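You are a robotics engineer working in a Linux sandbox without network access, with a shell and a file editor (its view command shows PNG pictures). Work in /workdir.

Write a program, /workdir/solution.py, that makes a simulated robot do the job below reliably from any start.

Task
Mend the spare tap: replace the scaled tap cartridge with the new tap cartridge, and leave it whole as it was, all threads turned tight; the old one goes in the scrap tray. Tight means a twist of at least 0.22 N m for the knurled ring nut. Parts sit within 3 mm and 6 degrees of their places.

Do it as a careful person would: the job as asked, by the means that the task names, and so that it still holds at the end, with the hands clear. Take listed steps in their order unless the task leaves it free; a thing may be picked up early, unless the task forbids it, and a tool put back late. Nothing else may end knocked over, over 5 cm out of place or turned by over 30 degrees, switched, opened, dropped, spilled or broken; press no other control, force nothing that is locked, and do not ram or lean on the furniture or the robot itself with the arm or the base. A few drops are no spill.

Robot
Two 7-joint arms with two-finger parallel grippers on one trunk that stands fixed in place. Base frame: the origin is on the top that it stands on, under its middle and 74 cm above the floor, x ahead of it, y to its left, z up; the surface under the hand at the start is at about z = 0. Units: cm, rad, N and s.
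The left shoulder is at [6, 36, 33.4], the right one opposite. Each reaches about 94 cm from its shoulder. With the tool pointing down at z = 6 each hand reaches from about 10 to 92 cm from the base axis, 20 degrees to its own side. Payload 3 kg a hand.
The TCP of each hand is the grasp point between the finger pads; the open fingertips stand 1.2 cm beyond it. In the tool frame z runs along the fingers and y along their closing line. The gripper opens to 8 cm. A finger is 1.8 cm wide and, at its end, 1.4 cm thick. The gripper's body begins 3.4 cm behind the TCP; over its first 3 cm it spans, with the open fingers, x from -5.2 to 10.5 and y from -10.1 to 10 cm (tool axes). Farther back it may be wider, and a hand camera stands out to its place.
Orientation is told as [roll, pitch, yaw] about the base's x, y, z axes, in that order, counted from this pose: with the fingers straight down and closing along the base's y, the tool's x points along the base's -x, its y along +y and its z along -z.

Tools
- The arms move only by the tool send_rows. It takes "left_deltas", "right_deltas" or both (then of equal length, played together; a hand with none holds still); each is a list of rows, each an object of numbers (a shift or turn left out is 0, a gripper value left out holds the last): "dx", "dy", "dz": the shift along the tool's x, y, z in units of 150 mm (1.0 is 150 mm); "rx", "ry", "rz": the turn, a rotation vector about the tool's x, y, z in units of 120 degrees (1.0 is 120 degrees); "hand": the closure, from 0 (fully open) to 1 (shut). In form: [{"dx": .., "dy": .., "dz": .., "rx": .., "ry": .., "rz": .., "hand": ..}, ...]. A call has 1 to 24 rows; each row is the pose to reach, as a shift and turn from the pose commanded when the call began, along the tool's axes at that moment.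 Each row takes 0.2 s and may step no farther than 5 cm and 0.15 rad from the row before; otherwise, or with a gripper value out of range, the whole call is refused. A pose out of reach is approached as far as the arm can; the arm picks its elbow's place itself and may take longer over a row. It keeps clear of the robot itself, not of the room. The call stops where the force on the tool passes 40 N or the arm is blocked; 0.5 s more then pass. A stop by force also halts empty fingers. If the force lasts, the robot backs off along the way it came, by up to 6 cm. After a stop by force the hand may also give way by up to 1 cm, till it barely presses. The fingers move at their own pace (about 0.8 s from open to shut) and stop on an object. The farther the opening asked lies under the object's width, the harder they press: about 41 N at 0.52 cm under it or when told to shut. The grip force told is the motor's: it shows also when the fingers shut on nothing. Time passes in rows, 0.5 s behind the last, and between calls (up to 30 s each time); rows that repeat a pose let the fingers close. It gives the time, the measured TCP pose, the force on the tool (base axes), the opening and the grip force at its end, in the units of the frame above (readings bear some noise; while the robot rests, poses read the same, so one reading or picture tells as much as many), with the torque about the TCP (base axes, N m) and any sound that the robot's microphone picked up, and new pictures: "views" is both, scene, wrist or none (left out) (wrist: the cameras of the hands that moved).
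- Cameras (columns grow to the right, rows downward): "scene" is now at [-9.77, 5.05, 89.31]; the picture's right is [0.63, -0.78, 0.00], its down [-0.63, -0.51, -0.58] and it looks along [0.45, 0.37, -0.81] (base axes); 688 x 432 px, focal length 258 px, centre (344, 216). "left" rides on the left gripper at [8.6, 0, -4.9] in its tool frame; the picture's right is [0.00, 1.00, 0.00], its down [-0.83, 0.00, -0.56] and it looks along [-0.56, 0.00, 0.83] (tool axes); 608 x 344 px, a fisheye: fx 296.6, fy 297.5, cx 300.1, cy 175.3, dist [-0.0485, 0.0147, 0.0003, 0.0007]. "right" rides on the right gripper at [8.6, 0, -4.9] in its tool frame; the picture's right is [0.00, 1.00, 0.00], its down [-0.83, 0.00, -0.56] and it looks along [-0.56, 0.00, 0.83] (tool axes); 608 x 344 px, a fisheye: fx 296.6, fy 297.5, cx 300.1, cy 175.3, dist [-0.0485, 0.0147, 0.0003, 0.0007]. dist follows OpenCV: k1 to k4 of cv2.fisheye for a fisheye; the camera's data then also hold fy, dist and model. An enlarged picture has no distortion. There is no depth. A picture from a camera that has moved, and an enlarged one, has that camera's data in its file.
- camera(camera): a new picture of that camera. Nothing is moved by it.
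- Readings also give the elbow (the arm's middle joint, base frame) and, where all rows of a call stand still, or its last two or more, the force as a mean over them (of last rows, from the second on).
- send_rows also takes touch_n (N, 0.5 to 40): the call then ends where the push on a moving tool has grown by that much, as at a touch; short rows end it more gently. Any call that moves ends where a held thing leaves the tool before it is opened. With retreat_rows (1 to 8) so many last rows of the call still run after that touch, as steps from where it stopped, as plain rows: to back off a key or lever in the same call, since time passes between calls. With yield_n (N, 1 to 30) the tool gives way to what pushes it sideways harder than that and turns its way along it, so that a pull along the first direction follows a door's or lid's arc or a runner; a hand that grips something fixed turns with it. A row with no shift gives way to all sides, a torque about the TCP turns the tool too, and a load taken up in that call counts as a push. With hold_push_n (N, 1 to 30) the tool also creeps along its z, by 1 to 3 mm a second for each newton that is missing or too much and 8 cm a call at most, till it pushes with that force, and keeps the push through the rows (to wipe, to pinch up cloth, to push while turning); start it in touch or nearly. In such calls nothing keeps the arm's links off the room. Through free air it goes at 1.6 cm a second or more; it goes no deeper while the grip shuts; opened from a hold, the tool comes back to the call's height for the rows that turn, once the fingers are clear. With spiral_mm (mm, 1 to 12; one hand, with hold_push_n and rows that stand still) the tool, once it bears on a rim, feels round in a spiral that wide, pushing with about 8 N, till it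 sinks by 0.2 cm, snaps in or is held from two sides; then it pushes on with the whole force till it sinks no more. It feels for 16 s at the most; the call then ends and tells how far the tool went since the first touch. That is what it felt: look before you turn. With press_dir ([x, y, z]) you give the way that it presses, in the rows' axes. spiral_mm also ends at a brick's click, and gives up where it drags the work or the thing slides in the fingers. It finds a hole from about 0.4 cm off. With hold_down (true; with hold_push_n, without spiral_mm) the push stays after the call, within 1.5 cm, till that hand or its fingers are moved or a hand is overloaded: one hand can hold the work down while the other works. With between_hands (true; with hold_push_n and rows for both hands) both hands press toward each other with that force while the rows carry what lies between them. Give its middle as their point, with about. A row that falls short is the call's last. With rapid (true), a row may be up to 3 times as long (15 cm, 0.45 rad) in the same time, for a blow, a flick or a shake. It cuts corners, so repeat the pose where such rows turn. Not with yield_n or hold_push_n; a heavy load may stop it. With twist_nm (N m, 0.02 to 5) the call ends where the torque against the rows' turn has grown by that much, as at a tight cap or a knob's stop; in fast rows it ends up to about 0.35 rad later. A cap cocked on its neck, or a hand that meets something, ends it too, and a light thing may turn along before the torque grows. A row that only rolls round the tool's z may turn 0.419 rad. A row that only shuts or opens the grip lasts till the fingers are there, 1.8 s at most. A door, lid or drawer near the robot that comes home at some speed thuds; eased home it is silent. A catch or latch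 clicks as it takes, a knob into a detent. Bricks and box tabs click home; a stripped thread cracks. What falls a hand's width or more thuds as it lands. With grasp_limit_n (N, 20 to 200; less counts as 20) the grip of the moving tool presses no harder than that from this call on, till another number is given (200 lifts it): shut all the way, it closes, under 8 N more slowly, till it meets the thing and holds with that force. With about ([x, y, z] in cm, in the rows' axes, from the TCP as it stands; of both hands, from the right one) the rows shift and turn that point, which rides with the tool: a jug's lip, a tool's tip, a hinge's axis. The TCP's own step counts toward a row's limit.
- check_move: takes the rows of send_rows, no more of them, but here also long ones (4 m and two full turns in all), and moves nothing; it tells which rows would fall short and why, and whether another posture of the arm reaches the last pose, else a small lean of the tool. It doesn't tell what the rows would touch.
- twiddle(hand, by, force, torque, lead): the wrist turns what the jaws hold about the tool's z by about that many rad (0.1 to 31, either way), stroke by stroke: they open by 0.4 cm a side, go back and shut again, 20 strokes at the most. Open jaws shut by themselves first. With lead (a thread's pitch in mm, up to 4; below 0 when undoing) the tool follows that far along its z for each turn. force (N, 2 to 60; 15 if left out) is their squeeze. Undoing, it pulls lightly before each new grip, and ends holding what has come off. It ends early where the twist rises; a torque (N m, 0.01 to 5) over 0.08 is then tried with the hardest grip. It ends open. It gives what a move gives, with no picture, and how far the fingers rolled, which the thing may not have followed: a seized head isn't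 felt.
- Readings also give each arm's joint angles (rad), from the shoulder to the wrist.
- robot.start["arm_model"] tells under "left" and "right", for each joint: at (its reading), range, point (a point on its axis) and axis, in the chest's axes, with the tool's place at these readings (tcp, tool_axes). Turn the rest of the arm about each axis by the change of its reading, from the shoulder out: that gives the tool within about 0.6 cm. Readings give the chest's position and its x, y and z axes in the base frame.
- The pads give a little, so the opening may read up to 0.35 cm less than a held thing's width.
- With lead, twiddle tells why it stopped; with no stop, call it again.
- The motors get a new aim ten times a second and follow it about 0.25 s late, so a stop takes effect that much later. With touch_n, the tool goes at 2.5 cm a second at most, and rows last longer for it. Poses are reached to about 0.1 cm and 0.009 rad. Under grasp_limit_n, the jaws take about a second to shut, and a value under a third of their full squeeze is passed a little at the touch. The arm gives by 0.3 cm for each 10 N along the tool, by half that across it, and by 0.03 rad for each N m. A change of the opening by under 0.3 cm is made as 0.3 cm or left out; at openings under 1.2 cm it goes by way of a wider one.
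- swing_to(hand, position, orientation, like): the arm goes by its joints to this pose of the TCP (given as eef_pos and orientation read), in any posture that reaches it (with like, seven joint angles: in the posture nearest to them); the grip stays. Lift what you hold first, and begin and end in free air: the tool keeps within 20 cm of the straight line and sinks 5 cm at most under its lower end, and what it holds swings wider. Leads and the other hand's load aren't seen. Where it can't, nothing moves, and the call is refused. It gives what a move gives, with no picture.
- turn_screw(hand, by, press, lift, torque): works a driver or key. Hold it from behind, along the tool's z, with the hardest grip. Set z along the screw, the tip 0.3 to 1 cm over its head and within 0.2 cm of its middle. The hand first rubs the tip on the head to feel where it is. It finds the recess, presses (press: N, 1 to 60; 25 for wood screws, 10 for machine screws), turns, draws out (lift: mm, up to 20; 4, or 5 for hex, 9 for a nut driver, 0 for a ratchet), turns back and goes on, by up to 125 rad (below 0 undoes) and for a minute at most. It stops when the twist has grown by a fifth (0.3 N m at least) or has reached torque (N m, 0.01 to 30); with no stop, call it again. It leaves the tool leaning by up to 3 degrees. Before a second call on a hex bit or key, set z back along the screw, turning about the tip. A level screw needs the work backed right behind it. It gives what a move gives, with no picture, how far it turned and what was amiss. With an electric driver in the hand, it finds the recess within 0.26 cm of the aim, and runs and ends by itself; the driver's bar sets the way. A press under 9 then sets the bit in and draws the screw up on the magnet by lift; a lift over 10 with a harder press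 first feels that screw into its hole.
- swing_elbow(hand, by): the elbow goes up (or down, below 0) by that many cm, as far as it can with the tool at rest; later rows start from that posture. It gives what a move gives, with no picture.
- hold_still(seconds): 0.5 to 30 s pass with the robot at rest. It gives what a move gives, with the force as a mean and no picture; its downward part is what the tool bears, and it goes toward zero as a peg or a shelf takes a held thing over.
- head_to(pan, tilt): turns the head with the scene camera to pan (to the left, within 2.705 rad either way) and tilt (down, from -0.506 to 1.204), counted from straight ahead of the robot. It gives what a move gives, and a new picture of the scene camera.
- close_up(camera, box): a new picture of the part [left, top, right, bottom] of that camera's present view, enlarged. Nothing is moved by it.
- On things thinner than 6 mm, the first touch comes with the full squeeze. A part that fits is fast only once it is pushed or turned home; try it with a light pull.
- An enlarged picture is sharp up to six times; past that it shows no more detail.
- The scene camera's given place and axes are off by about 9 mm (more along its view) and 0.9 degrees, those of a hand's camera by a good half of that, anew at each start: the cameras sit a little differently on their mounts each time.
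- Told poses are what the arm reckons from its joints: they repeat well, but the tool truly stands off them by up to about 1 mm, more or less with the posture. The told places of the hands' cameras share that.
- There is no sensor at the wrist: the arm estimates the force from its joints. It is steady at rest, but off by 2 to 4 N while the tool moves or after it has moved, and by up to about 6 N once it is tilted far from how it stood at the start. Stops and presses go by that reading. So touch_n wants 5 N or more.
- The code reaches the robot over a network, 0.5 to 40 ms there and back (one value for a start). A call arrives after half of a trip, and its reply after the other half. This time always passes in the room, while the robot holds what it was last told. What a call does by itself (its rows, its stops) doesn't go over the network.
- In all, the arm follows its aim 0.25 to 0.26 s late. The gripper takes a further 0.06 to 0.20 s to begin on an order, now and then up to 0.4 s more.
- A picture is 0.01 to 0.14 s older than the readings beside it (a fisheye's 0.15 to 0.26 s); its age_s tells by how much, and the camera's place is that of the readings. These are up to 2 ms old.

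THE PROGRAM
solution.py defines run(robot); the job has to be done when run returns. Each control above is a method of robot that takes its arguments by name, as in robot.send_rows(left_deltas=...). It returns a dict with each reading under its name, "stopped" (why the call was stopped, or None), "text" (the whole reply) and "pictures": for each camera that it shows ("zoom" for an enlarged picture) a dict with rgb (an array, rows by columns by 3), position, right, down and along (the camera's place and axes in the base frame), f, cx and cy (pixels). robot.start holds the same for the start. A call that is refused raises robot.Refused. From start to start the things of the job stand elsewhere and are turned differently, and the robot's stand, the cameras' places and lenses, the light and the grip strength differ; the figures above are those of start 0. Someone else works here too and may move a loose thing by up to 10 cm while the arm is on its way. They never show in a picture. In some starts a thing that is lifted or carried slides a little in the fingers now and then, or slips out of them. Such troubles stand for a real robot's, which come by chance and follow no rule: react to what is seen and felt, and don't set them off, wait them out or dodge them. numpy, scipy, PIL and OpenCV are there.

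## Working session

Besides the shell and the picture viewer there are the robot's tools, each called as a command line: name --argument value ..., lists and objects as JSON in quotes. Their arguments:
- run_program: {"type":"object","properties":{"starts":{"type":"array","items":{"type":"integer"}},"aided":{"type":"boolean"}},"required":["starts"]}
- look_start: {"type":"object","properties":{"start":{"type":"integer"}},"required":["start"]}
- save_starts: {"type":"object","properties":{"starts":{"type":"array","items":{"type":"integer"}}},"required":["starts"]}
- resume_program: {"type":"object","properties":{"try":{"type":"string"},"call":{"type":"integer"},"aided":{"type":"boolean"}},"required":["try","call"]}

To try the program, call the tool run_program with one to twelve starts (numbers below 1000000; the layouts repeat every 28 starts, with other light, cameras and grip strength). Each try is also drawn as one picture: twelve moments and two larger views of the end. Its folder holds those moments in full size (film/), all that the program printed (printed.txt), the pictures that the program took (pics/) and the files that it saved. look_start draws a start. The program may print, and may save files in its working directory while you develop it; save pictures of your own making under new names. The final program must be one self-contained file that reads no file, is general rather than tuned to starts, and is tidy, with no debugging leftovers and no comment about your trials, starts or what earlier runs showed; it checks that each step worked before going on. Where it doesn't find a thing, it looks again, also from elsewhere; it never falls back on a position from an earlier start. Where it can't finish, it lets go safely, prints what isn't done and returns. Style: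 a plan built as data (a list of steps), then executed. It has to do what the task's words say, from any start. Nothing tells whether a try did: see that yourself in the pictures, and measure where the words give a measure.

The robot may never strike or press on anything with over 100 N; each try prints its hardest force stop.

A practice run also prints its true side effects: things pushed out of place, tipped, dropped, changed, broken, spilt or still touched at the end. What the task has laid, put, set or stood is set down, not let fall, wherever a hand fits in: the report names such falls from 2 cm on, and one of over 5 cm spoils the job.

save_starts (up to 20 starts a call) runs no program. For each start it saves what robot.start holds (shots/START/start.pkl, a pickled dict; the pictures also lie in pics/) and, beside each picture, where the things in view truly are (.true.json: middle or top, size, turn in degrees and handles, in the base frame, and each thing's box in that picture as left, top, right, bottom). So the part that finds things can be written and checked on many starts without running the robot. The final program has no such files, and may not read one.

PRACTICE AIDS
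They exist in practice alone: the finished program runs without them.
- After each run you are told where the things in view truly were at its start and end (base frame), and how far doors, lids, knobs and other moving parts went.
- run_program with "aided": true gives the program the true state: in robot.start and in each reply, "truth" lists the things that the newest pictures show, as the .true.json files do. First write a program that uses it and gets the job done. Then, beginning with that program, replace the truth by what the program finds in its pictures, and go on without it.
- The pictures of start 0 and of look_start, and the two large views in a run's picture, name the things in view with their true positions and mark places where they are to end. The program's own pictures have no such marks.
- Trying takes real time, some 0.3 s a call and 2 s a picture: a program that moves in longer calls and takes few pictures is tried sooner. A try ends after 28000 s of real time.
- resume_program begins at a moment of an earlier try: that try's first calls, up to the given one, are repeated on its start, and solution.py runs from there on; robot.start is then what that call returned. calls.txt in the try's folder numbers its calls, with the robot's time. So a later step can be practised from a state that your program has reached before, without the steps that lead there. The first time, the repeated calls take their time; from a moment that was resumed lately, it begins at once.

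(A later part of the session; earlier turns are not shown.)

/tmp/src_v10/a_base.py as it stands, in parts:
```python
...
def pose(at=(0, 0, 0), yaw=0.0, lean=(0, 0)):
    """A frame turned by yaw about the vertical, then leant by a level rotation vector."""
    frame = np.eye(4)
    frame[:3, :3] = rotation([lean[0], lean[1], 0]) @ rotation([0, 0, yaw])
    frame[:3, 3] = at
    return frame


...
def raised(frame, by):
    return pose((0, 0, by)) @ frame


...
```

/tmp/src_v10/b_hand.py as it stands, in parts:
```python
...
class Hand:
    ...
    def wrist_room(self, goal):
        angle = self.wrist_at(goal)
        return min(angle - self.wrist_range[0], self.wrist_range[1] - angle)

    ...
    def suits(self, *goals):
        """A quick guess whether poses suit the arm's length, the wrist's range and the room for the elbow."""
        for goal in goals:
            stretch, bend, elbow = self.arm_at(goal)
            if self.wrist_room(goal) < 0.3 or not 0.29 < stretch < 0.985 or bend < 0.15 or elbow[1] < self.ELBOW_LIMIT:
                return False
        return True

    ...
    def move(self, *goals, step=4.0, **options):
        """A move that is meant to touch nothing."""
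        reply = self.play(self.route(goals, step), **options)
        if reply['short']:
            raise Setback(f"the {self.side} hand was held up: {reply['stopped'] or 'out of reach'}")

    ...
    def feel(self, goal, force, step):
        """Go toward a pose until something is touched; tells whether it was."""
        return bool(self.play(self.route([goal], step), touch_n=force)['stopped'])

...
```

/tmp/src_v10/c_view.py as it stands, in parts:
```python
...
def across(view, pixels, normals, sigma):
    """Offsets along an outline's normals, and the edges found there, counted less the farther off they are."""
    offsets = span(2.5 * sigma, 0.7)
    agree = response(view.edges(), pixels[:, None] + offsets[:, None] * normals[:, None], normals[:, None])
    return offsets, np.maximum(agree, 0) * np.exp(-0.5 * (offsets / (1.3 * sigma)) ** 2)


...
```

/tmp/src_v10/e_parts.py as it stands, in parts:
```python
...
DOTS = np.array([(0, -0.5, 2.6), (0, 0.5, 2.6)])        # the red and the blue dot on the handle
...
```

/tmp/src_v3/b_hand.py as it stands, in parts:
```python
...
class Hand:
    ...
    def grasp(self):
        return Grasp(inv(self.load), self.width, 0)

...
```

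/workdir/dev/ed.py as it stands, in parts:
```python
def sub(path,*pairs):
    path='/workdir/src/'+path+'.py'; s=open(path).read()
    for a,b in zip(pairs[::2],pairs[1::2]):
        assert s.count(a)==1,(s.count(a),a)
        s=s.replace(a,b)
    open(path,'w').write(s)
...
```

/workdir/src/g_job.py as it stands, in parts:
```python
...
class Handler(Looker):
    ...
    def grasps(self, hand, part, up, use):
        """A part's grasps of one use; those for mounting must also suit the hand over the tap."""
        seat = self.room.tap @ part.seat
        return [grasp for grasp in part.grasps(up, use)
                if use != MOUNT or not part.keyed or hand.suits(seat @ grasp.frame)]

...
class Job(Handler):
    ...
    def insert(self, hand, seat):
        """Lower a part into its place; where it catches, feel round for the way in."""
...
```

```bash
cd /workdir && cat src/a_base.py src/b_hand.py
```

```text
"""Mend the spare tap: take off handle, dome and ring nut, swap the cartridge, put all back.

Poses are 4 x 4 matrices in the base frame, in cm. A part's frame has its origin under its axis,
z up and x along its lever or key. A hand's frame has its origin at the TCP, z up toward the wrist,
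y along the closing line, and the camera on the side of -x.
"""
import re
from collections import namedtuple
from contextlib import contextmanager, suppress
from dataclasses import dataclass, replace
from functools import cached_property, lru_cache
from itertools import islice
from operator import itemgetter

import cv2
import numpy as np
from numpy.linalg import inv, norm
from scipy.linalg import eigvalsh
from scipy.optimize import least_squares
from scipy.spatial import cKDTree
from scipy.spatial.transform import Rotation

PI = np.pi
UP = np.array([0.0, 0.0, 1.0])
cost_of = score_of = itemgetter(0)      # options and fits are tuples that begin with one or the other


class Setback(Exception):
    """A step went wrong in a way that a new try may mend."""


class Misheld(Setback):
    """A part lies in the fingers so that it has to be put down and taken anew."""


class Failure(Exception):
    """The job cannot be finished."""


# ---------------------------------------------------------------- poses

def rotation(vector):
    return Rotation.from_rotvec(vector).as_matrix()


def pose(at=(0, 0, 0), yaw=0.0, lean=(0, 0)):
    """A frame turned by yaw about the vertical, then leant by a level rotation vector."""
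    frame = np.eye(4)
    frame[:3, :3] = rotation([lean[0], lean[1], 0]) @ rotation([0, 0, yaw])
    frame[:3, 3] = at
    return frame


def lean_of(frame):
    up = frame[:3, 2]
    side = np.hypot(up[0], up[1])
    if side < 1e-9:
        return np.array([0.0 if up[2] > 0 else PI, 0.0])
    return np.array([-up[1], up[0]]) * np.arctan2(side, up[2]) / side


def yaw_of(frame):
    level = pose(lean=-lean_of(frame)) @ frame
    return np.arctan2(level[1, 0], level[0, 0])


def tilt_of(frame):
    return norm(lean_of(frame))


def place_of(frame):
    return frame[:3, 3]


def apart(one, other):
    """The level distance between two frames."""
    return norm((place_of(one) - place_of(other))[:2])


def raised(frame, by):
    return pose((0, 0, by)) @ frame


def backed(frame, by):
    """A hand's pose, drawn back along its own axis."""
    return frame @ pose((0, 0, by))


def pitched(angle):
    return pose(lean=(0, angle))


def wrap(angle):
    return (angle + PI) % (2 * PI) - PI


def corner(one, other, opposite):
    """A triangle's angle between two of its sides."""
    return np.arccos(np.clip((one ** 2 + other ** 2 - opposite ** 2) / (2 * one * other), -1, 1))


def carry(frame, points):
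    return np.asarray(points, float) @ frame[:3, :3].T + frame[:3, 3]


def grid(*axes):
    return np.stack(np.meshgrid(*axes, indexing='ij'), -1).reshape(-1, len(axes))


def span(reach, step):
    """Evenly spaced values from -reach to reach, with 0 among them."""
    count = int(np.ceil(reach / step - 1e-9))
    return np.linspace(-reach, reach, 2 * count + 1)


# ---------------------------------------------------------------- the hands

Posture = namedtuple('Posture', 'stretch bend elbow')       # stretch: 1 if straight; bend: of the wrist, downward


class Link:
    """The robot with its newest readings."""

    def __init__(self, robot):
        self.robot = robot
        self.reading = robot.start
        self.heard = ''

    def call(self, name, **arguments):
        try:
            reply = getattr(self.robot, name)(**arguments)
        except self.robot.Refused as refusal:
            raise Setback(f'{name} was refused: {refusal}') from None
        if 'left_eef_pos' in reply:
            self.reading = reply
        self.heard += ' '.join(re.findall(r'heard: .*', reply['text']))
        return reply


class Hand:
    """One arm, moved in base-frame poses. `aim` follows the pose that it was last told."""

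    FLIP = np.array([-1.0, 1.0, -1.0])      # between the hand's frame and the tool's axes
    CAMERA = np.array([[0, 0.8268, 0.5625, -8.6], [1, 0, 0, 0], [0, 0.5625, -0.8268, 4.9], [0, 0, 0, 1]])
    UPPER_ARM, FOREARM = 32.7, 39.3
    ELBOW_LIMIT = -42.0                     # the y past which an elbow may meet the wall at the right

    def __init__(self, link, side):
        self.link, self.side = link, side
        start = link.robot.start
        model = start['arm_model'][side]
        self.shoulder = np.add(model['point'][0], start['chest position'])[:2]
        self.shoulder_height = model['point'][1][2] + start['chest position'][2]
        self.wrist_range = np.array(model['range'][6])
        self.stroke = self.wrist_range + [0.45, -0.45]
        self.sense = 1 if side == 'left' else -1        # wrist angle gained for each rad of yaw
        self.lens = start['pictures'][side]
        self.mount = np.eye(4)                          # the camera's offset from its told place
        self.calibrated = False
        first = View(self.lens)
        self.cast = np.median(first.shade[first.clear > 0], 0)
        self.rested = None                              # the reading after the last pause
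        self.part, self.width = None, 0.0               # what it holds, and how wide that is
        self.load = self.gripped = None                 # the part's pose in the hand: now, and when it was taken
        self.hitches = 0                                # setbacks since it was taken
        self.offset = np.zeros(3)                       # from the told TCP to the pictures' frame
        miss, along = first.eye - place_of(self.pose @ self.CAMERA), first.frame[:3, 2]
        self.camera = self.CAMERA @ pose(UP * miss[2] / along[2])       # it may sit farther along its view
        self.offset = first.eye - place_of(self.pose @ self.camera)
        self.aim = self.pose

    def read(self, name):
        return np.array(self.link.reading[f'{self.side}_{name}'], float)

    @property
    def pose(self):
        frame = pose(self.read('eef_pos') + self.offset)
        frame[:3, :3] = Rotation.from_euler('xyz', self.read('orientation')).as_matrix()
        return frame

    @property
    def gap(self):
        return float(self.read('finger_gap'))

    @property
    def wrist(self):
        return self.read('joint angles')[6]

    def bearing(self, frame):
        """Direction from the shoulder to the wrist when the hand has this pose."""
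        x, y = carry(frame, [0, 0, 20.7])[:2] - self.shoulder
        return np.arctan2(y, x)

    def wrist_at(self, goal):
        """The wrist angle to expect at a pose, taken the way round that suits the joint's range."""
        turn = yaw_of(goal) - self.bearing(goal) - yaw_of(self.aim) + self.bearing(self.aim)
        middle = self.wrist_range.mean()
        return middle + wrap(self.wrist + self.sense * turn - middle)

    def wrist_room(self, goal):
        angle = self.wrist_at(goal)
        return min(angle - self.wrist_range[0], self.wrist_range[1] - angle)

    def turn_to(self, goal):
        return abs(self.wrist_at(goal) - self.wrist)

    def route(self, goals, step=4.0, turn_step=0.125, start=None):
        """Poses along straight lines through the goals."""
        poses, start = [], self.aim if start is None else start
        for goal in goals:
            turn = (self.sense * (self.wrist_at(goal) - self.wrist_at(start))
                    + self.bearing(goal) - self.bearing(start))
            shift, lean = place_of(goal) - place_of(start), lean_of(goal) - lean_of(start)
            count = max(1, int(np.ceil(max(norm(shift) / step, np.hypot(turn, norm(lean)) / turn_step))))
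            poses += [pose(place_of(start) + part * shift, yaw_of(start) + part * turn, lean_of(start) + part * lean)
                      for part in np.arange(1, count + 1) / count]
            start = goal
        return poses

    def raise_elbow(self):
        """Bring an elbow that has drifted aside, toward the walls, back over the arm."""
        x, y = self.read('elbow')[:2] - self.shoulder
        bearing = self.bearing(self.aim)
        if abs(y * np.cos(bearing) - x * np.sin(bearing)) > 8 and tilt_of(self.aim) < 0.6:
            self.link.call('swing_elbow', hand=self.side, by=15)

    def swing(self, goal, posture):
        """Go to a pose by the joints, ending near a posture."""
        angles = Rotation.from_matrix(goal[:3, :3]).as_euler('xyz')
        self.link.call('swing_to', hand=self.side, position=(place_of(goal) - self.offset).tolist(),
                       orientation=angles.tolist(), like=list(posture))
        self.aim = self.pose

    def rows(self, poses):
        rows, turn = [], np.zeros(3)
        for frame in poses:
            change = inv(self.aim) @ frame
            least = Rotation.from_matrix(change[:3, :3]).as_rotvec()
            whole = 2 * PI * least / max(norm(least), 1e-9)
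            turn = min((least, least - whole, least + whole), key=lambda other: norm(other - turn))
            values = np.r_[place_of(change) * self.FLIP / 15, turn * self.FLIP / np.radians(120)]
            rows.append(dict(zip(('dx', 'dy', 'dz', 'rx', 'ry', 'rz'), map(float, values))))
        return rows

    def arm_at(self, goal):
        """The arm's posture at a pose, with the elbow straight over it."""
        wrist = carry(goal, [0, 0, 20.7]) - [*self.shoulder, self.shoulder_height]
        level = wrist - goal[:3, 2] * (wrist @ goal[:3, 2])
        wrist -= 8.8 * level / norm(level)
        length, out = norm(wrist), wrist[:2] / norm(wrist[:2])
        slope = np.arcsin(wrist[2] / length)
        upper_slope = slope + corner(length, self.UPPER_ARM, self.FOREARM)
        forearm_slope = slope - corner(length, self.FOREARM, self.UPPER_ARM) - 0.2
        return Posture(length / (self.FOREARM + self.UPPER_ARM),
                       forearm_slope - np.arctan2(-goal[2, 2], -goal[:2, 2] @ out),
                       self.shoulder + out * self.UPPER_ARM * np.cos(upper_slope))

    def suits(self, *goals):
        """A quick guess whether poses suit the arm's length, the wrist's range and the room for the elbow."""
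        for goal in goals:
            stretch, bend, elbow = self.arm_at(goal)
            if self.wrist_room(goal) < 0.3 or not 0.29 < stretch < 0.985 or bend < 0.15 or elbow[1] < self.ELBOW_LIMIT:
                return False
        return True

    @property
    def folded(self):
        """Whether shoulder or wrist has turned over, after which the arm reaches less and swings wider."""
        upper_twist, _, lower_twist, bend = self.read('joint angles')[2:6]
        return abs(upper_twist) > 1.55 or abs(lower_twist) > 2.0 or bend < 0

    def reaches(self, *goals):
        rows = self.rows(self.route(goals, 60.0, 0.8))
        reply = self.link.call('check_move', **{self.side + '_deltas': rows})
        return 'every row is in reach' in reply['text']

    def play(self, poses, closure=None, **options):
        """Run through the poses. The reply gains 'short': whether the hand ended off its way."""
        for first in range(0, len(poses), 24):
            batch = poses[first:first + 24]
            rows = self.rows(batch)
            if closure is not None:
                rows = [dict(row, hand=float(closure)) for row in rows]
            reply = self.link.call('send_rows', **{self.side + '_deltas': rows}, **options)
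            short = bool(reply['stopped']) or 'out of reach' in reply['text']
            self.aim = self.pose if short or 'hold_push_n' in options else batch[-1]
            if short:
                break
        if self.part and not self.grips():
            raise Setback(f'the {self.part.name} left the fingers')
        return dict(reply, short=short)

    def move(self, *goals, step=4.0, **options):
        """A move that is meant to touch nothing."""
        reply = self.play(self.route(goals, step), **options)
        if reply['short']:
            raise Setback(f"the {self.side} hand was held up: {reply['stopped'] or 'out of reach'}")

    def rise_to(self, height):
        self.play(self.route([raised(self.aim, max(height - place_of(self.aim)[2], 0))]))

    def settle(self, goal):
        """Make up for what a free hand is still off its goal."""
        self.aim = self.pose
        if norm(place_of(goal) - place_of(self.aim)) > 0.05:
            self.move(goal, step=1.0)

    def feel(self, goal, force, step):
        """Go toward a pose until something is touched; tells whether it was."""
        return bool(self.play(self.route([goal], step), touch_n=force)['stopped'])

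    def press(self, force, **options):
        return self.play([self.aim] * 4, hold_push_n=force, **options)

    def roll(self, angle, rise=0.0, step=0.4, **options):
        """Turn about the hand's own axis, anticlockwise from above."""
        count = max(1, int(np.ceil(abs(angle) / step)))
        parts = np.arange(1, count + 1) / count
        return self.play([self.aim @ pose((0, 0, rise * part), angle * part) for part in parts], **options)

    def open(self, gap=8.0):
        self.part = None
        if abs(self.gap - gap) > 0.25:
            self.play([self.aim], closure=np.clip(1 - gap / 8, 0, 1))
        if norm(place_of(self.pose) - place_of(self.aim)) > 0.15:
            self.aim = self.pose

    def shut(self, force=200):
        self.play([self.aim], closure=1, grasp_limit_n=force)

    def holds(self, part, load):
        self.part, self.load, self.gripped, self.hitches = part, load, load, 0

    def grips(self):
        return abs(self.gap - self.width) < 0.45

    def points(self, wider=0.0):
        """Points on the hand and on what it holds."""
        load = [carry(self.load, self.part.points)] if self.part else []
        return np.concatenate([hand_points(self.gap + wider)] + load)

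    def picture(self, name, **arguments):
        """A view taken at rest."""
        if self.link.reading is not self.rested:
            self.rested = self.link.call('hold_still', seconds=0.5)
        picture = next(iter(self.link.call(name, camera=self.side, **arguments)['pictures'].values()))
        screens = [(finger_shape(self.gap), self.pose)]
        if self.part:
            screens.append((self.part.shape, self.pose @ self.load))
        return View(picture, self.mount, screens, self.cast)

    def view(self):
        return self.picture('camera')

    def zoom(self, point, radius):
        """An enlarged view of a ball round a point."""
        eye = View(self.lens)
        eye.frame = self.pose @ self.camera @ self.mount
        height, width = self.lens['rgb'].shape[:2]
        half = int(np.clip(eye.f * radius / norm(point - place_of(eye.frame)), 50, height // 2 - 1))
        u, v = np.clip(eye.project(point), half, [width - half, height - half]).astype(int).tolist()
        return self.picture('close_up', box=[u - half, v - half, u + half, v + half])
```

```bash
cd /workdir && cat src/f_find.py && grep -n "def across" -A8 src/*.py | head -30
```

```text
# ---------------------------------------------------------------- finding things

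SEEN = 0.19         # the least score of a fit that is believed


class Plan:
    """A square level patch, sampled in cells: what a picture shows there."""

    def __init__(self, centre, reach, cell):
        self.centre, self.ticks = np.array(centre, float), span(reach, cell)
        self.cell = self.ticks[1] - self.ticks[0]
        self.points = (grid(self.ticks, self.ticks, [0]) + centre).reshape(len(self.ticks), -1, 3)

    def of(self, view, image):
        return sample(image, view.project(self.points))

    def peaks(self, values, spacing, count):
        """The highest local maxima, as (value, point)."""
        top = np.argwhere((values >= cv2.dilate(values, disc(spacing / self.cell))) & (values > 0))
        top = sorted(map(tuple, top), key=lambda cell: -values[cell])[:count]
        return [(values[cell], self.points[cell]) for cell in top]


def find_dots(view, centre, reach):
    """Where the handle's red and blue dot lie on a level patch, or None."""
    plan = Plan(centre, reach, 0.03)
    red, green, blue = np.moveaxis(plan.of(view, view.shade), 2, 0)
    ring = disc(15) - np.pad(disc(12), 3)
    spots = []
    for tint in (red - green, blue - red):
        tint = blur(tint, 1.0)
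        spots.append([])
        for strength, point in plan.peaks(blur(tint, 2.0) - cv2.dilate(tint, ring) - 0.05, 0.4, 8):
            off = norm(plan.points - point, axis=2)
            edge = (np.median(tint[off < 0.13]) + np.median(tint[(off > 0.35) & (off < 0.45)])) / 2
            spots[-1].append((strength, plan.points[(off < 0.4) & (tint > edge)].mean(0)))
    pairs = [(a * b, one, other) for a, one in spots[0] for b, other in spots[1] if abs(norm(one - other) - 1) < 0.2]
    best = max(pairs, key=score_of, default=(0,))
    return np.array(best[1:]) if best[0] > 0.02 else None


def pose_from_dots(red, blue):
    across = blue - red
    return pose((red + blue) / 2 - [0, 0, DOTS[0, 2]], np.arctan2(-across[0], across[1]))


def solve_mount(sightings, points):
    """The camera's offset from its told place, from level points seen in several views.

    sightings: (view, pixels of the points); points: a first guess, with the right heights.
    Gives the offset, the points and the misfit in cm.
    """
    def unpack(values):
        return nudge(values[:6]), np.c_[values[6:].reshape(-1, 2), points[:, 2]]

    def misses(values):
        mount, places = unpack(values)
        errors = [values[:6] / [0.6, 0.6, 0.9, 0.009, 0.009, 0.009]]
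        for view, pixels in sightings:
            view.frame = view.told @ mount
            errors.append((view.project(places) - pixels).ravel() / view.scale_at(places[0]) / 0.012)
        return np.concatenate(errors)

    best = least_squares(misses, np.r_[np.zeros(6), points[:, :2].ravel()]).x
    return (*unpack(best), 0.012 * np.sqrt(np.mean(misses(best)[6:] ** 2)))


def relief(views):
    """Points on whatever stands on the table, from the agreement of the first view with two close to it."""
    first = views[0]
    ahead = first.frame[:3, 2]
    plan, wide = (Plan(first.eye - ahead * first.eye[2] / ahead[2], reach, 0.25) for reach in (38, 48))
    layers = [np.dstack([wide.of(view, view.detail), wide.of(view, view.clear)]) for view in views]
    heights, scores = np.arange(-1.2, 24, 0.4), []
    for height in heights:
        cuts = []
        for view, layer in zip(views, layers):
            shrink, grow = 1 - height / first.eye[2], view.eye[2] / (view.eye[2] - height)
            origin = view.eye + (first.eye + (plan.points[0, 0] - first.eye) * shrink - view.eye) * grow
            row, column, _ = (origin - wide.points[0, 0]) / wide.cell
            warp = np.array([[shrink * grow, 0, column], [0, shrink * grow, row]])
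            cuts.append(cv2.warpAffine(layer, warp, plan.points.shape[:2], flags=cv2.WARP_INVERSE_MAP + 1))
        power = [blur(cut[..., 0] ** 2, 3) + 1e-4 for cut in cuts]
        scores.append(np.min([blur(cuts[i][..., 0] * cuts[i - 1][..., 0], 3) / np.sqrt(power[i] * power[i - 1])
                              * cuts[i][..., 1] for i in range(len(cuts))], 0))
    scores = np.array(scores)
    height, best = heights[scores.argmax(0)].astype(np.float32), scores.max(0)
    rival = np.where(np.abs(heights[:, None, None] - height) > 2.1, scores, 0).max(0)
    sure = (best > 0.75) & (best > rival + 0.06) & (height > 1.3) & (np.abs(cuts[0][..., 0]) > 0.025)
    sure &= np.abs(cv2.medianBlur(height, 5) - height) < 0.7
    points = first.eye + (plan.points[sure] - first.eye) * (1 - height[sure, None] / first.eye[2])
    close, around = (cKDTree(points).query_ball_point(points, radius, return_length=True) for radius in (1, 3))
    return points[(close > 8) & (around > 4 * points[:, 2])]


def scan(views, shape, turn, plan, width):
    """For each cell of a plan, how well the views show a shape that is turned so and shifted there."""
    places = plan.points.reshape(-1, 3)
    scores = np.zeros(len(places))
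    for view in views:
        tiles = np.round((places - plan.centre) @ [1, 1j, 0] / (0.3 * norm(view.eye - plan.centre)))
        for tile in np.unique(tiles):
            here = places[tiles == tile]
            frame = pose(here.mean(0)) @ turn
            points, tangents = shape.outline(view, frame, 70)
            if len(points):
                field = view.edges(max(round(width * view.scale_at(place_of(frame))), 1))
                pixels = view.project(carry(turn, points) + here[:, None])
                agree = response(field, pixels, trace(view, frame, points, tangents)[1])
                scores[tiles == tile] += agree.sum(1) / (len(points) + 10)
    return (scores / len(views)).reshape(plan.points.shape[:2])


def find_tray(views, centre, reach):
    """The pose of the red tray, or None."""
    plan = Plan(centre * [1, 1, 0] + [0, 0, 1.4], reach + 9, 0.25)
    votes = [plan.of(view, (view.red - 0.4) * view.clear) for view in views]
    votes = np.sum(votes, 0) / np.maximum(np.sum([plan.of(view, view.clear) for view in views], 0), 1)
    window, best = Plan((0, 0, 0), 10, 0.25).points, (0.2, None)
    for yaw in np.arange(0, PI, 0.05):
        beside = Block(pose(yaw=yaw), TRAY_HALF, 0, 0).beside(window)
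        kernel = np.float32(beside < 0) - np.float32((beside >= 0) & (beside < 1.2))
        for score, point in plan.peaks(cv2.filter2D(votes, -1, kernel / np.sum(beside < 0)), 5, 1):
            best = max(best, (score, pose(point * [1, 1, 0], yaw)), key=score_of)
    return best[1]


def find_turn(views, part, frame):
    """A part's pose with that turn about its axis at which its key or lever shows best."""
    marks = Group([(Shape(boxes=[(at, half) for at, _, half in part.shape.boxes]), np.eye(4))], [(part.round, frame)])

    def evidence(turned):
        total = 0
        for view in views:
            field = view.edges(max(round(0.1 * view.scale_at(place_of(frame))), 1))
            total += np.sum(response(field, *trace(view, turned, *marks.outline(view, turned))) - 0.12)
        return total

    turns = [frame @ pose(yaw=yaw) for yaw in np.arange(0, 2 * PI, 0.09)]
    return max((turned for turned in turns if not part.sunk(turned)), key=evidence, default=frame)


def colour_match(views, part, points):
    """From 0.1 to 1: how well the colour round the points is that of the part."""
    found = []
    for view in views:
        scale = view.scale_at(points.reshape(-1, 3).mean(0))
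        if part.tint is None:
            match = (0.9 - cv2.blur(view.red, (int(3 * scale),) * 2)) / 0.4
        else:
            tint = blur(part.tint(view.tints), max(0.1 * scale, 1))
            match = (cv2.dilate(tint, np.ones((int(3 * scale),) * 2, np.uint8)) - 0.25) / 0.45
        found.append(sample(match, view.project(points)))
    return np.clip(np.sort(found, 0)[len(found) // 2:].mean(0), 0.1, 1)


def fit_part(views, part, guess, freedom, screens):
    """A part's pose from a rough guess, whose turn about the part's axis may be wrong, as (score, pose)."""
    def fit(shape, start):
        group = Group([(shape, np.eye(4))], screens)
        frame, score = refine(views, group, start, freedom, pose(carry(start, part.middle)))
        return min(score, 1.5 * np.mean([weakest_side(view, group, frame) for view in views])), frame

    views = [view for view in views if view.shows(view.project(carry(guess, part.points))).mean() > 0.7]
    if not views:
        return 0.0, guess
    fits = [fit(part.shape, guess)]
    if part.keyed:
        score, frame = fit(part.round, guess)
        if score > 0.1:
            fits.append(fit(part.shape, find_turn(views, part, frame)))
    score, frame = max((each for each in fits if not part.sunk(each[1])), key=score_of, default=(0, guess))
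    red = np.mean([sample(view.red, view.project(carry(frame, part.points))) for view in views])
    return score * (red < 0.35) * colour_match(views, part, carry(frame, [part.middle]))[0] ** 0.5, frame


def guess_part(views, room, part, centre, reach, rests):
    """Rough poses at which a part may rest near a point, the likeliest first."""
    cell = np.clip(reach / 15, 0.15, 0.3)
    plan = Plan(centre * [1, 1, 0], reach, cell)
    plan.points[..., 2] = room.ground(plan.points)
    middles = plan.points + 1.5 * UP
    known = [thing for thing in room.obstacles(part, tray=False) if part is not NEW or thing not in room.clutter]
    vacant = np.min([thing.distance(middles) for thing in known], 0) > 0.9
    weight = colour_match(views, part, middles) * vacant
    guesses = [(score, pose(place) @ rest) for rest in rests for score, place
               in plan.peaks(scan(views, part.round, rest, plan, 0.6 * cell) * weight, min(reach / 5, 2), 4)]
    return [frame for _, frame in sorted(guesses, key=score_of, reverse=True)]


def best_fit(fits):
    """The pose with the best score, or None if that is too poor to be believed."""
    return max([(SEEN, None), *fits], key=score_of)[1]
src/c_view.py:237:def across(view, pixels, normals, sigma):
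src/c_view.py-238-    """Offsets along an outline's normals, and the edges found there, counted less the farther off they are."""
src/c_view.py-239-    offsets = span(2.5 * sigma, 0.7)
src/c_view.py-240-    agree = response(view.edges(), pixels[:, None] + offsets[:, None] * normals[:, None], normals[:, None])
src/c_view.py-241-    return offsets, np.maximum(agree, 0) * np.exp(-0.5 * (offsets / (1.3 * sigma)) ** 2)
src/c_view.py-242-
src/c_view.py-243-
src/c_view.py-244-def weakest_side(view, shape, frame):
src/c_view.py-245-    """An outline's score in the direction in which it is poorest: low where it merely lies along some stripes."""
```

```bash
cd /workdir && cat src/c_view.py src/d_room.py src/e_parts.py
```

```text
# ---------------------------------------------------------------- pictures

def told_frame(picture):
    frame = pose(picture['position'])
    axes = np.stack([picture['right'], picture['down'], picture['along']], 1)
    frame[:3, :3] = Rotation.from_matrix(axes).as_matrix()
    return frame


def nudge(change):
    """A frame from a shift and a rotation vector."""
    frame = pose(change[:3])
    frame[:3, :3] = rotation(change[3:])
    return frame


def blur(image, sigma):
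    return cv2.GaussianBlur(image, (0, 0), sigma)


def disc(radius):
    size = 2 * int(round(radius)) + 1
    return cv2.getStructuringElement(cv2.MORPH_ELLIPSE, (size, size))


def sample(image, pixels):
    """The image's values at pixels of any array shape; zero outside it."""
    flat = np.asarray(pixels, np.float32).reshape(-1, 2)
    padded = np.resize(flat, (len(flat) // 2048 + 1, 2048, 2))
    values = cv2.remap(image, padded, None, cv2.INTER_LINEAR).reshape(-1, *image.shape[2:])
    return values[:len(flat)].reshape(*pixels.shape[:-1], *image.shape[2:])


class View:
    """A picture with its camera, and the solids (shape, pose) that the hand carries before it."""

    def __init__(self, picture, mount=np.eye(4), screens=(), cast=(0, 0, 0)):
        self.rgb = np.asarray(picture['rgb'], np.uint8)
        self.told = told_frame(picture)
        self.frame = self.told @ mount
        self.screens, self.cast = list(screens), np.float32(cast)
        self.f = picture['f']
        self.focal = np.array([picture['f'], picture.get('fy', picture['f'])])
        self.centre = np.array([picture['cx'], picture['cy']])
        self.bend = picture['dist'] if picture.get('model') == 'fisheye' else None
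        self.fields = {}

    @property
    def eye(self):
        return place_of(self.frame)

    def project(self, points):
        local = (points - self.eye) @ self.frame[:3, :3]
        if self.bend is None:
            return local[..., :2] / np.maximum(local[..., 2:], 1e-3) * self.focal + self.centre
        off = np.hypot(local[..., :1], local[..., 1:2]) + 1e-9
        angle = np.arctan2(off, local[..., 2:])
        angle = angle * np.polyval([*self.bend[::-1], 1], angle * angle)
        return local[..., :2] * angle / off * self.focal + self.centre

    def shows(self, pixels):
        return np.all((pixels > 3) & (pixels < np.array(self.rgb.shape[1::-1]) - 4), axis=-1)

    def scale_at(self, point):
        """Pixels for each cm at a point."""
        depth = norm(point - self.eye)
        return self.f / (depth if self.bend is not None else max((point - self.eye) @ self.frame[:3, 2], 1.0))

    @cached_property
    def shade(self):
        """Logarithmic colours, in which a shadow changes all channels alike."""
        return np.log(blur(self.rgb.astype(np.float32), 1.0) + 12)

    @cached_property
    def tints(self):
        """The same without the colour cast of camera and light."""
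        return self.shade - self.cast

    @cached_property
    def red(self):
        """1 where the picture has the colour of the scrap tray."""
        red, green, blue = np.moveaxis(self.shade, 2, 0)
        return np.clip((red - green - np.abs(green - blue) - 0.2) * 5, 0, 1)

    @cached_property
    def detail(self):
        grey = self.shade.mean(2)
        return grey - blur(grey, 2.5)

    @cached_property
    def clear(self):
        """1 where the picture shows the room, 0 at its dark rim and on the screens."""
        mask = (self.rgb.max(2) > 3).astype(np.uint8)
        mask = cv2.morphologyEx(mask, cv2.MORPH_CLOSE, disc(6))
        for shape, at in self.screens:
            for piece in shape.pieces:
                corners = self.project(carry(at, piece))
                cv2.fillConvexPoly(mask, cv2.convexHull(np.clip(corners, -3000, 3000).astype(np.int32)), 0)
        return cv2.erode(mask, disc(8), borderValue=0).astype(np.float32)

    def edges(self, sigma=0):
        """Edge strength (0 to 1) times the doubled direction of the edge's normal, spread by sigma pixels."""
        if not self.fields:
            du, dv = (cv2.Sobel(self.shade, cv2.CV_32F, *order, scale=1 / 8) for order in ((1, 0), (0, 1)))
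            field = np.dstack([(du * du - dv * dv).sum(2), 2 * (du * dv).sum(2)])
            size = norm(field, axis=2) + 1e-12
            steep = np.sqrt(size)
            crest = (steep / cv2.dilate(steep, disc(2))) ** 4
            floor = max(3.5 * np.median(steep), 0.012)
            self.fields[0] = field * (crest / (size + floor ** 2))[..., None].astype(np.float32)
        if sigma not in self.fields:
            self.fields[sigma] = blur(self.fields[0], sigma) * np.float32(np.hypot(sigma, 0.7) / 0.7)
        return self.fields[sigma]

    def discount(self, solids):
        """Weaken the edges of known solids (shape, pose), so that they are not taken for something else."""
        weight = np.ones(self.rgb.shape[:2], np.float32)
        for shape, at in solids:
            radius = int(np.ceil(0.17 * self.scale_at(place_of(at))))
            for pixel in self.project(carry(at, shape.outline(self, at, 5000, solids)[0])):
                cv2.circle(weight, np.rint(pixel).astype(int).tolist(), radius, 0.2, -1)
        self.fields = {0: self.edges() * weight[..., None]}


# ---------------------------------------------------------------- shapes, and fitting them to pictures

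class Shape:
    """A solid made of a turned profile, (radius, height) from the foot round the outside, and of boxes.

    rings are further level circles, (centre, radius), that show on it.
    """

    CELL = 0.02

    def __init__(self, profile=(), boxes=(), rings=(), step=0.15):
        self.profile = np.array(profile, float).reshape(-1, 2)
        self.boxes = [(frame, inv(frame), np.array(half)) for frame, half in boxes]
        self.section = np.zeros((1, 1), np.uint8)
        points, tangents, rings, self.flanks = [], [], list(rings), np.zeros((0, 4))
        if len(profile):
            self.section = np.zeros((self.profile.max(0)[::-1] / self.CELL + 4).astype(int), np.uint8)
            cv2.fillPoly(self.section, [np.rint(self.profile / self.CELL + [0, 1]).astype(np.int32)], 1)
            self.section = cv2.erode(self.section, disc(2))
            sides = np.roll(self.profile, -1, 0) - self.profile
            slopes = np.arctan2(sides[:, 1], sides[:, 0])
            for (radius, height), side, slope, before in zip(self.profile, sides, slopes, np.roll(slopes, 1)):
                for part in np.arange(0.5, max(norm(side) / step, 1)) / max(np.ceil(norm(side) / step), 1):
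                    flank = [*((radius, height) + part * side), np.sin(slope), -np.cos(slope)]
                    self.flanks = np.vstack([self.flanks, flank])
                if radius > 0 and abs(wrap(slope - before)) > 0.4:
                    rings.append(((0, 0, height), radius))
        for centre, radius in rings:
            ring = np.exp(2j * PI * np.linspace(0, 1, max(int(2 * PI * radius / step), 20), endpoint=False))
            points.append(np.stack([ring.real, ring.imag, np.zeros(len(ring))], 1) * radius + centre)
            tangents.append(np.stack([-ring.imag, ring.real, np.zeros(len(ring))], 1))
        self.pieces = [np.concatenate(points)] if points else []
        for frame, _, half in self.boxes:
            self.pieces.append(carry(frame, grid(*[(-size, size) for size in half])))
            for axis in range(3):
                lines = [span(half[k] - step / 2, step) if k == axis else [-half[k], half[k]] for k in range(3)]
                points.append(carry(frame, grid(*lines)))
                tangents.append(np.tile(frame[:3, axis], (len(points[-1]), 1)))
        self.creases = np.concatenate(points), np.concatenate(tangents)
        self.reach = norm(self.creases[0], axis=1).max()

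    def holds(self, points):
        cell = np.rint(np.stack([points[..., 2] / self.CELL + 1, np.hypot(points[..., 0], points[..., 1]) / self.CELL]))
        rows, columns = (np.clip(index, 0, size - 1).astype(int) for index, size in zip(cell, self.section.shape))
        inside = self.section[rows, columns] > 0
        for _, back, half in self.boxes:
            inside |= np.all(np.abs(carry(back, points)) < half - 0.02, axis=-1)
        return inside

    def hides(self, points, eye):
        toward = (eye - points) / norm(eye - points, axis=1, keepdims=True)
        nearest = -np.sum(points * toward, 1)
        close = norm(points + nearest[:, None] * toward, axis=1) < self.reach + 0.5
        steps = np.maximum(nearest[close, None] - self.reach, 0) + np.arange(0, 2 * self.reach, 0.17)
        hidden = np.zeros(len(points), bool)
        hidden[close] = self.holds(points[close, None] + steps[..., None] * toward[close, None]).any(1)
        return hidden

    def outline(self, view, frame, most=1000, screens=()):
        """Points and tangents, in the shape's frame, of the edges that a view would show."""
        eye = carry(inv(frame), view.eye)
        radius, height, out, up = self.flanks[np.abs(self.flanks[:, 2]) > 0.05].T
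        cosine = (radius - up * (eye[2] - height) / out) / max(np.hypot(*eye[:2]), 1e-6)
        points, tangents = [self.creases[0]], [self.creases[1]]
        for sign in (1, -1):
            side = np.exp(1j * (np.arctan2(eye[1], eye[0]) + sign * np.arccos(np.clip(cosine, -1, 1))))
            limb = np.stack([radius * side.real, radius * side.imag, height], 1)
            along = np.cross(np.stack([out * side.real, out * side.imag, up], 1), eye - limb)
            points.append(limb[np.abs(cosine) < 1])
            tangents.append((along / norm(along, axis=1, keepdims=True))[np.abs(cosine) < 1])
        points, tangents = np.concatenate(points), np.concatenate(tangents)
        every = max(len(points) // (2 * most), 1)
        points, tangents = points[::every], tangents[::every]
        ray = (eye - points) / norm(eye - points, axis=1, keepdims=True)
        seen = view.shows(view.project(carry(frame, points))) & (np.abs(np.sum(ray * tangents, 1)) < 0.93)
        for shape, at in [(self, frame), *view.screens, *screens]:
            seen[seen] = ~shape.hides(carry(inv(at) @ frame, points[seen]), carry(inv(at), view.eye))
        return points[seen], tangents[seen]


class Group:
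    """Shapes that keep their places in one frame, among other solids (shape, pose) that may hide them."""

    def __init__(self, members, screens=()):
        self.members, self.screens = list(members), list(screens)

    def outline(self, view, frame, most=1000):
        points, tangents = [], []
        for shape, at in self.members:
            others = [(other, frame @ place) for other, place in self.members if other is not shape]
            own, along = shape.outline(view, frame @ at, most, others + self.screens)
            points.append(carry(at, own))
            tangents.append(along @ at[:3, :3].T)
        return np.concatenate(points), np.concatenate(tangents)


def trace(view, frames, points, tangents):
    """Pixels and unit normals of an outline, for one pose or a stack of poses."""
    turned = np.swapaxes(frames[..., :3, :3], -1, -2)
    placed = points @ turned + frames[..., None, :3, 3]
    pixels = view.project(placed)
    along = view.project(placed + 0.02 * tangents @ turned) - pixels
    return pixels, along[..., ::-1] * [1, -1] / (norm(along, axis=-1, keepdims=True) + 1e-9)


def response(field, pixels, normals):
    """How well the picture's edges at the pixels agree with the normals."""
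    value = sample(field, pixels)
    u, v = normals[..., 0], normals[..., 1]
    return np.minimum(value[..., 0] * (u * u - v * v) + value[..., 1] * 2 * u * v, 1.0)


def across(view, pixels, normals, sigma):
    """Offsets along an outline's normals, and the edges found there, counted less the farther off they are."""
    offsets = span(2.5 * sigma, 0.7)
    agree = response(view.edges(), pixels[:, None] + offsets[:, None] * normals[:, None], normals[:, None])
    return offsets, np.maximum(agree, 0) * np.exp(-0.5 * (offsets / (1.3 * sigma)) ** 2)


def weakest_side(view, shape, frame):
    """An outline's score in the direction in which it is poorest: low where it merely lies along some stripes."""
    pixels, normals = trace(view, frame, *shape.outline(view, frame))
    found = across(view, pixels, normals, 1.0)[1].max(1)
    return eigvalsh(normals.T * found @ normals, normals.T @ normals + 5 * np.eye(2))[0]


def refine(views, shape, frame, freedom, pivot=None, reach=0.3):
    """Draw a pose onto the pictures' edges; gives it with a score from 0 to 1.

    freedom: how far it may shift along and turn about the axes of pivot (its own frame if left out).
    """
    pivot = frame if pivot is None else pivot
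    freedom, change, local = np.array(freedom, float), np.zeros(6), inv(pivot) @ frame
    free = np.flatnonzero(freedom)
    for number, width in enumerate(np.geomspace(reach, 0.02, 9)):
        if number % 3 == 0:
            outlines = [shape.outline(view, frame) for view in views]
        slopes, misses, found = [np.diag(1 / freedom[free])], [-change[free] / freedom[free]], []
        for view, outline in zip(views, outlines):
            scale = view.scale_at(place_of(frame))
            sigma = max(width * scale, 1.0)
            pixels, normals = trace(view, frame, *outline)
            offsets, agree = across(view, pixels, normals, sigma)
            weight = agree ** 4 + 1e-12
            found.append(agree.max(1))
            trust = found[-1] / (4 * sigma)
            moved = np.stack([pivot @ nudge(change + 1e-3 * np.eye(6)[k]) @ local for k in free])
            slopes.append(trust[:, None] * np.sum((trace(view, moved, *outline)[0] - pixels) * normals, -1).T * 1e3)
            misses.append(trust * (weight @ offsets) / weight.sum(1))
        change[free] += np.linalg.lstsq(np.concatenate(slopes), np.concatenate(misses), rcond=None)[0]
        frame = pivot @ nudge(change) @ local
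    found = np.concatenate(found)
    return frame, found.sum() / (len(found) + 15)


# ---------------------------------------------------------------- room for the hand

class Block:
    """An obstacle: a rounded rectangle in plan, solid from the table up to its top."""

    def __init__(self, frame, half, radius, top):
        self.back = inv(pose((*place_of(frame)[:2], 0), yaw_of(frame)))
        self.half, self.radius, self.top = np.array(half, float), radius, top

    def beside(self, points):
        over = np.abs(carry(self.back, points)[..., :2]) - self.half
        return norm(np.maximum(over, 0), axis=-1) + np.minimum(over.max(-1), 0) - self.radius

    def distance(self, points):
        side, above = self.beside(points), points[..., 2] - self.top
        return np.hypot(np.maximum(side, 0), np.maximum(above, 0)) + np.minimum(np.maximum(side, above), 0)


class Heap:
    """An obstacle known by points on it, each the top of a column that stands on the table."""

    def __init__(self, points, cell):
        cells = np.unique(np.round(points / cell), axis=0) * cell
        columns = [cells[cells[:, 2] >= drop] - drop * UP for drop in np.arange(0, cells[:, 2].max() + 0.1, 2 * cell)]
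        self.tree = cKDTree(np.unique(np.concatenate(columns), axis=0))
        self.feet = cKDTree(cells[:, :2])
        self.margin, self.top = cell / 2, cells[:, 2].max()

    def beside(self, points):
        return self.feet.query(points[..., :2])[0] - self.margin

    def distance(self, points):
        return np.minimum(self.tree.query(points, distance_upper_bound=4)[0], 4) - self.margin


def clearance(obstacles, points):
    """The least distance between points and obstacles, counted up to 3 cm."""
    return min(obstacle.distance(points[points[:, 2] < obstacle.top + 3]).min(initial=3.0) for obstacle in obstacles)


def near(goal):
    """Where a hand turns in toward a pose: it comes straight down to here, and goes on along its axis."""
    return backed(goal, 2.6)


def hover(goal):
    return raised(near(goal), 5.4)


def swept(goal, points):
    """Where a hand's points pass on its way in to a pose."""
    steps = (0, 1.3, 2.6) if tilt_of(goal) > 0.05 else (0,)
    return np.concatenate([carry(backed(goal, by), points) for by in steps])


def slab(xs, ys, z, step=1.0):
    return grid(*[np.linspace(a, b, int(np.ceil(abs(b - a) / step)) + 1) for a, b in (xs, ys)], [z])


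def plate(radius, z):
    rings = [(r * np.cos(a), r * np.sin(a), z) for r in (radius / 2, radius) for a in span(PI, 2.5 / r)[1:]]
    return np.array(rings)


HAND_BODY = np.concatenate([
    slab((-3.2, 3.2), (-10.1, 10.1), 3.4, 1.3), slab((-3.2, 3.2), (-10.1, 10.1), 6.5, 2.2),     # the gripper's body
    slab((3.2, 5.2), (-2.2, 2.2), 3.4), slab((5.2, 5.2), (-2.2, 2.2), 6.5, 2.2),                # the box on its back
    slab((-11.5, -3.2), (-2.2, 2.2), 3.6, 1.3), slab((-11.5, -7.0), (-2.2, 2.2), 7.0, 2.3),     # the camera
    plate(7.0, 11.0), plate(7.0, 15.0), plate(7.5, 19.0)])                                      # the wrist


@lru_cache(maxsize=64)
def hand_points(gap):
    """Points all over the underside of a hand."""
    inner = gap / 2
    finger = np.concatenate([slab((-0.9, 0.9), (inner, inner + 1.4), -1.2, 0.9),
                             slab((-1.0, 1.0), (inner + 1.2, inner + 2.2), 1.0),
                             slab((-1.0, 1.0), (inner + 2.2, inner + 3.2), 2.4)])
    return np.concatenate([HAND_BODY, finger, finger * [1, -1, 1]])


# ---------------------------------------------------------------- the parts

Grip = namedtuple('Grip', 'height width yaws along', defaults=[None, 0.0])      # without yaws: all round
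Grasp = namedtuple('Grasp', 'frame grip use cost')      # frame: the hand's pose in the part's frame

# What a grasp is good for: to mount a part, to stand it upright, to lay it on its side, or only to shift it.
USES = MOUNT, STAND, LAY, SHIFT = range(4)


@dataclass(eq=False)
class Part:
    name: str
    shape: Shape
    seat: np.ndarray        # its pose in the tap's frame
    entry: float            # how far it rises from there till it is clear of the tap
    grips: list             # the first serves for mounting
    tint: object = None     # a measure of its colour

    def __post_init__(self):
        self.keyed = bool(self.shape.boxes)
        self.round = Shape(self.shape.profile)
        hoops = [(r * np.cos(a), r * np.sin(a), z) for r, z in self.shape.flanks[::4, :2] for a in span(PI, 0.4)]
        self.points = np.concatenate([self.shape.creases[0][::3], hoops])
        self.height = self.points[:, 2].max()
        self.radius, length = self.shape.profile.max(0)
        self.middle = UP * length / 2
        lying = pitched(PI / 2) @ pose(-self.middle, PI / 2)
        self.rests = [pose()] + [pose((0, 0, self.radius), yaw) @ lying for yaw in np.arange(16) * PI / 8]
        if length < 2 * self.radius:
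            self.rests.append(pose((0, 0, length)) @ pitched(PI))

    def among(self, screens):
        return Group([(self.shape, np.eye(4))], screens)

    def grasps(self, up, use):
        """The grasps of one use from about one direction, in which only the finger pads meet the part."""
        return [grasp for grasp in self.all_grasps(tuple(np.round(up, 2)), use == MOUNT) if grasp.use == use]

    @lru_cache(maxsize=32)
    def all_grasps(self, up, square):
        grasps = []
        for rank, grip in enumerate(self.grips[:1] if square else self.grips):
            for yaw in grip.yaws or np.arctan2(up[1], up[0]) + FINE_ROUND:
                line = pose((grip.along, 0, grip.height), yaw)
                ahead, _, above = up @ line[:3, :3]
                for lean, shallow in [(0, 0)] if square else grid(np.arctan2(ahead, above) + span(0.9, 0.1), (0, 0.6)):
                    frame = backed(line @ pitched(lean), shallow)
                    slant = np.arccos(np.clip(up @ frame[:3, 2], -1, 1))
                    if slant < SLANT and self.lies_between(frame, grip.width):
                        use, rest = self.put_down(frame, grip.width)
                        strain = 3 * slant + 2 * tilt_of(rest @ frame) + 3 * abs(np.sin(2 * tilt_of(rest)))
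                        cost = rank + strain + 2 * (shallow + self.lowest(rest))
                        grasps.append(Grasp(frame, grip, MOUNT if square else use, cost))
        return grasps

    def lowest(self, frame):
        return carry(frame, self.points)[:, 2].min()

    def sunk(self, frame):
        """Whether a pose would put it through the table."""
        return self.lowest(frame) < -1.2

    def lies_between(self, held, width):
        """Whether it is well between the pads of a hand at the pose `held`, and meets nothing else of the hand."""
        x, y, z = carry(inv(held), self.points).T
        between = (np.abs(x) < 1.15) & (z > -1.35)
        return (z.max() < 3.1 and np.abs(y[between]).max(initial=0) < width / 2 + 0.35
                and np.abs(y[between & (z > -0.8)]).max(initial=0) > width / 2 - 0.15)

    def put_down(self, held, width):
        """The best that a hand at the pose `held` can do with the part, as (use, its pose when it is let go).

        To lay it on its side, a hand that would meet the table first may let go a little over it.
        """
        axis, points = lean_of(held) / max(tilt_of(held), 1e-6), hand_points(width + 2)
        tipping = np.arctan2(self.radius, self.middle[2])
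        tilts = ([(STAND, tilt) for tilt in np.arange(0, 0.6 * tipping, 0.1)]
                 + [(LAY, PI / 2 + tilt) for tilt in (0, -0.15, -0.3, 0.05, 0.1)])
        for use, tilt in tilts + [(SHIFT, tilt_of(held))]:
            rest = pose(lean=-tilt * axis)
            rest = raised(rest, -self.lowest(rest))
            lift = max(0.22 - carry(rest @ held, points)[:, 2].min(), 0)
            if use == SHIFT or tilt_of(rest @ held) < SLANT and lift <= (1.8 if use == LAY else 0):
                return use, raised(rest, lift)


def box(at, half, pitch=0.0):
    return pose(at) @ pitched(pitch), half


def finger_shape(gap):
    return Shape(boxes=[box((0, side * (gap / 2 + out), z), half) for side in (1, -1) for out, z, half in
                        ((0.7, -0.15, (0.9, 0.7, 1.05)), (1.8, 1.5, (1.05, 0.8, 0.6)), (2.6, 2.9, (1.05, 0.9, 0.8)))],
                 step=0.6)


def blueness(tints):
    return 1.5 * (tints[..., 2] - tints[..., 1])


def yellowness(tints):
    return tints[..., 1] - tints[..., 2]


ALL_ROUND, FINE_ROUND = np.arange(12) * PI / 6, np.arange(24) * PI / 12
SQUARE = [0, PI / 2, PI, -PI / 2]
SLANT = 0.92        # the most that a hand leans from the vertical
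DOTS = np.array([(0, -0.5, 2.6), (0, 0.5, 2.6)])        # the red and the blue dot on the handle
HUB = [(2.1, 0)] + [(2.1 * np.cos(a) ** 0.8, 1.91 + 0.7 * np.sin(a) ** 0.9) for a in np.linspace(0, PI / 2, 24)]

HANDLE = Part('handle', Shape([(0, 0)] + HUB, [box((4.96, 0, 2.58), (3.4, 0.87, 0.18), -0.16)],
                              [(dot, 0.21) for dot in DOTS] * 3),
              pose((0, 0, 13.4)), 1.6,
              [Grip(1.5, 4.17, [0, 0.3, -0.3]), Grip(1.5, 4.17), Grip(0.8, 4.17), Grip(2.7, 1.74, [0, PI], along=5.5)])
DOME = Part('dome cover', Shape([(2.1, 0), (2.37, 0), (2.37, 1.73), (1.88, 2.21), (1.04, 2.21), (1.04, 1.65),
                                 (2.1, 1.65)]),
            pose((0, 0, 11.2)), 3.8, [Grip(1.5, 4.66), Grip(0.65, 4.66)])
NUT = Part('ring nut', Shape([(1.27, 0), (1.57, 0), (1.64, 0.83), (1.86, 0.83), (1.86, 2.19), (1.81, 2.33),
                              (1.27, 2.33)]),
           pose((0, 0, 10.4)), 4.6, [Grip(1.85, 3.76), Grip(1.3, 3.76), Grip(0.8, 3.76)], yellowness)
NEW = Part('new cartridge', Shape([(0, 0), (1.75, 0), (1.75, 3.74), (1.2, 3.74), (1.2, 5.89), (1.1, 5.99), (0, 5.99)],
                                  [box((0, 0, 7.14), (0.45, 0.45, 1.14)), box((1.81, 0, 2.09), (0.25, 0.24, 1.66))]),
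           pose((0, 0, 6.6), PI / 2), 4.6,
           [Grip(7.5, 0.85, SQUARE), Grip(5.5, 2.37), Grip(8.3, 0.85, SQUARE), Grip(2.3, 3.55), Grip(0.9, 3.55)],
           blueness)
OLD = replace(NEW, name='scaled cartridge', tint=None)

BODY = Shape([(1.8, 8.6), (2.35, 8.6), (2.35, 11.2), (1.8, 11.2)])
BASE = Shape([(0, 2), (2.35, 2), (2.35, 8.6), (0, 8.6)], [box((0, 0, 1), (5.5, 4.5, 1))], step=0.3)
SPOUT = Shape(boxes=[box((8.4, 0, 7.4), (6.3, 1.1, 1.1), -0.2)], step=0.6)
TAP_TOP = 15.0                      # of the cartridge's stem
THREAD, PITCH = 0.45, 0.15          # the ring nut's travel, and its share for each turn
TIGHT = 0.22                        # N m
BASE_HALF = (5.5, 4.5)
TRAY_HALF, TRAY_FLOOR = np.array([6.75, 5.0]), 0.4

RESTING = (0.5, 0.5, 0.03, 0, 0, 0.1)           # how a part that was put down may differ from a guess
FALLEN = (0.5, 0.5, 0.4, 0.15, 0.15, 0.15)      # one that fell
HELD = (0.25, 0.25, 0.3, 0.02, 0.03, 0.04)      # and one in the fingers
```

```bash
cd /workdir && python - <<'E'
import sys; sys.path.insert(0,'dev')
from ed import sub
sub('f_find', """    across = blue - red
    return pose((red + blue) / 2 - [0, 0, DOTS[0, 2]], np.arctan2(-across[0], across[1]))""",
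"""    x, y, _ = blue - red
    return pose((red + blue) / 2 - [0, 0, DOTS[0, 2]], np.arctan2(-x, y))""")
sub('g_job', """        hand.move(raised(goal, 0.6), step=1.0, touch_n=8)
        for _ in range(2):""", """        hand.feel(raised(goal, 0.6), 8, 1.0)
        for _ in range(2):""")
sub('g_job', """        seat = self.room.tap @ part.seat
        return [grasp for grasp in part.grasps(up, use)
                if use != MOUNT or not part.keyed or hand.suits(seat @ grasp.frame)]""",
"""        seat = self.room.tap @ part.seat
        return [grasp for grasp in part.grasps(up, use)
                if use != MOUNT or not part.keyed or hand.wrist_room(seat @ grasp.frame) > 0.5]""")
E
grep -n "suits" src/g_job.py | head -20; python dev/ev.py $(ls -d runs/038_*111* 2>/dev/null | head -1) 2>&1 | tail -30
```

```text
131:        if hand.suits(goal, *further):
166:                if fresh and hand.suits(goal) and clearance(obstacles, carry(goal, hand.points())) > 2:
377:        if carry(goal, points)[:, 2].min() < 0.2 + self.room.ground(place_of(goal)) or not hand.suits(goal):
542:            hands = [hand for hand in self.hands if hand.suits(first)]
576:                if (hand.suits(pose(shift) @ first) and clearance(self.room.girth, passing) > spare - 0.1
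606:                if hand.suits(goal):
Traceback (most recent call last):
  File "/workdir/dev/ev.py", line 4, in <module>
    ev = pickle.load(open(f'/workdir/runs/{run}/ev.pkl', 'rb'))
                     ~~~~^^^^^^^^^^^^^^^^^^^^^^^^^^^^^^^^^^^^^
FileNotFoundError: [Errno 2] No such file or directory: '/workdir/runs/runs/038_start111/ev.pkl'
```

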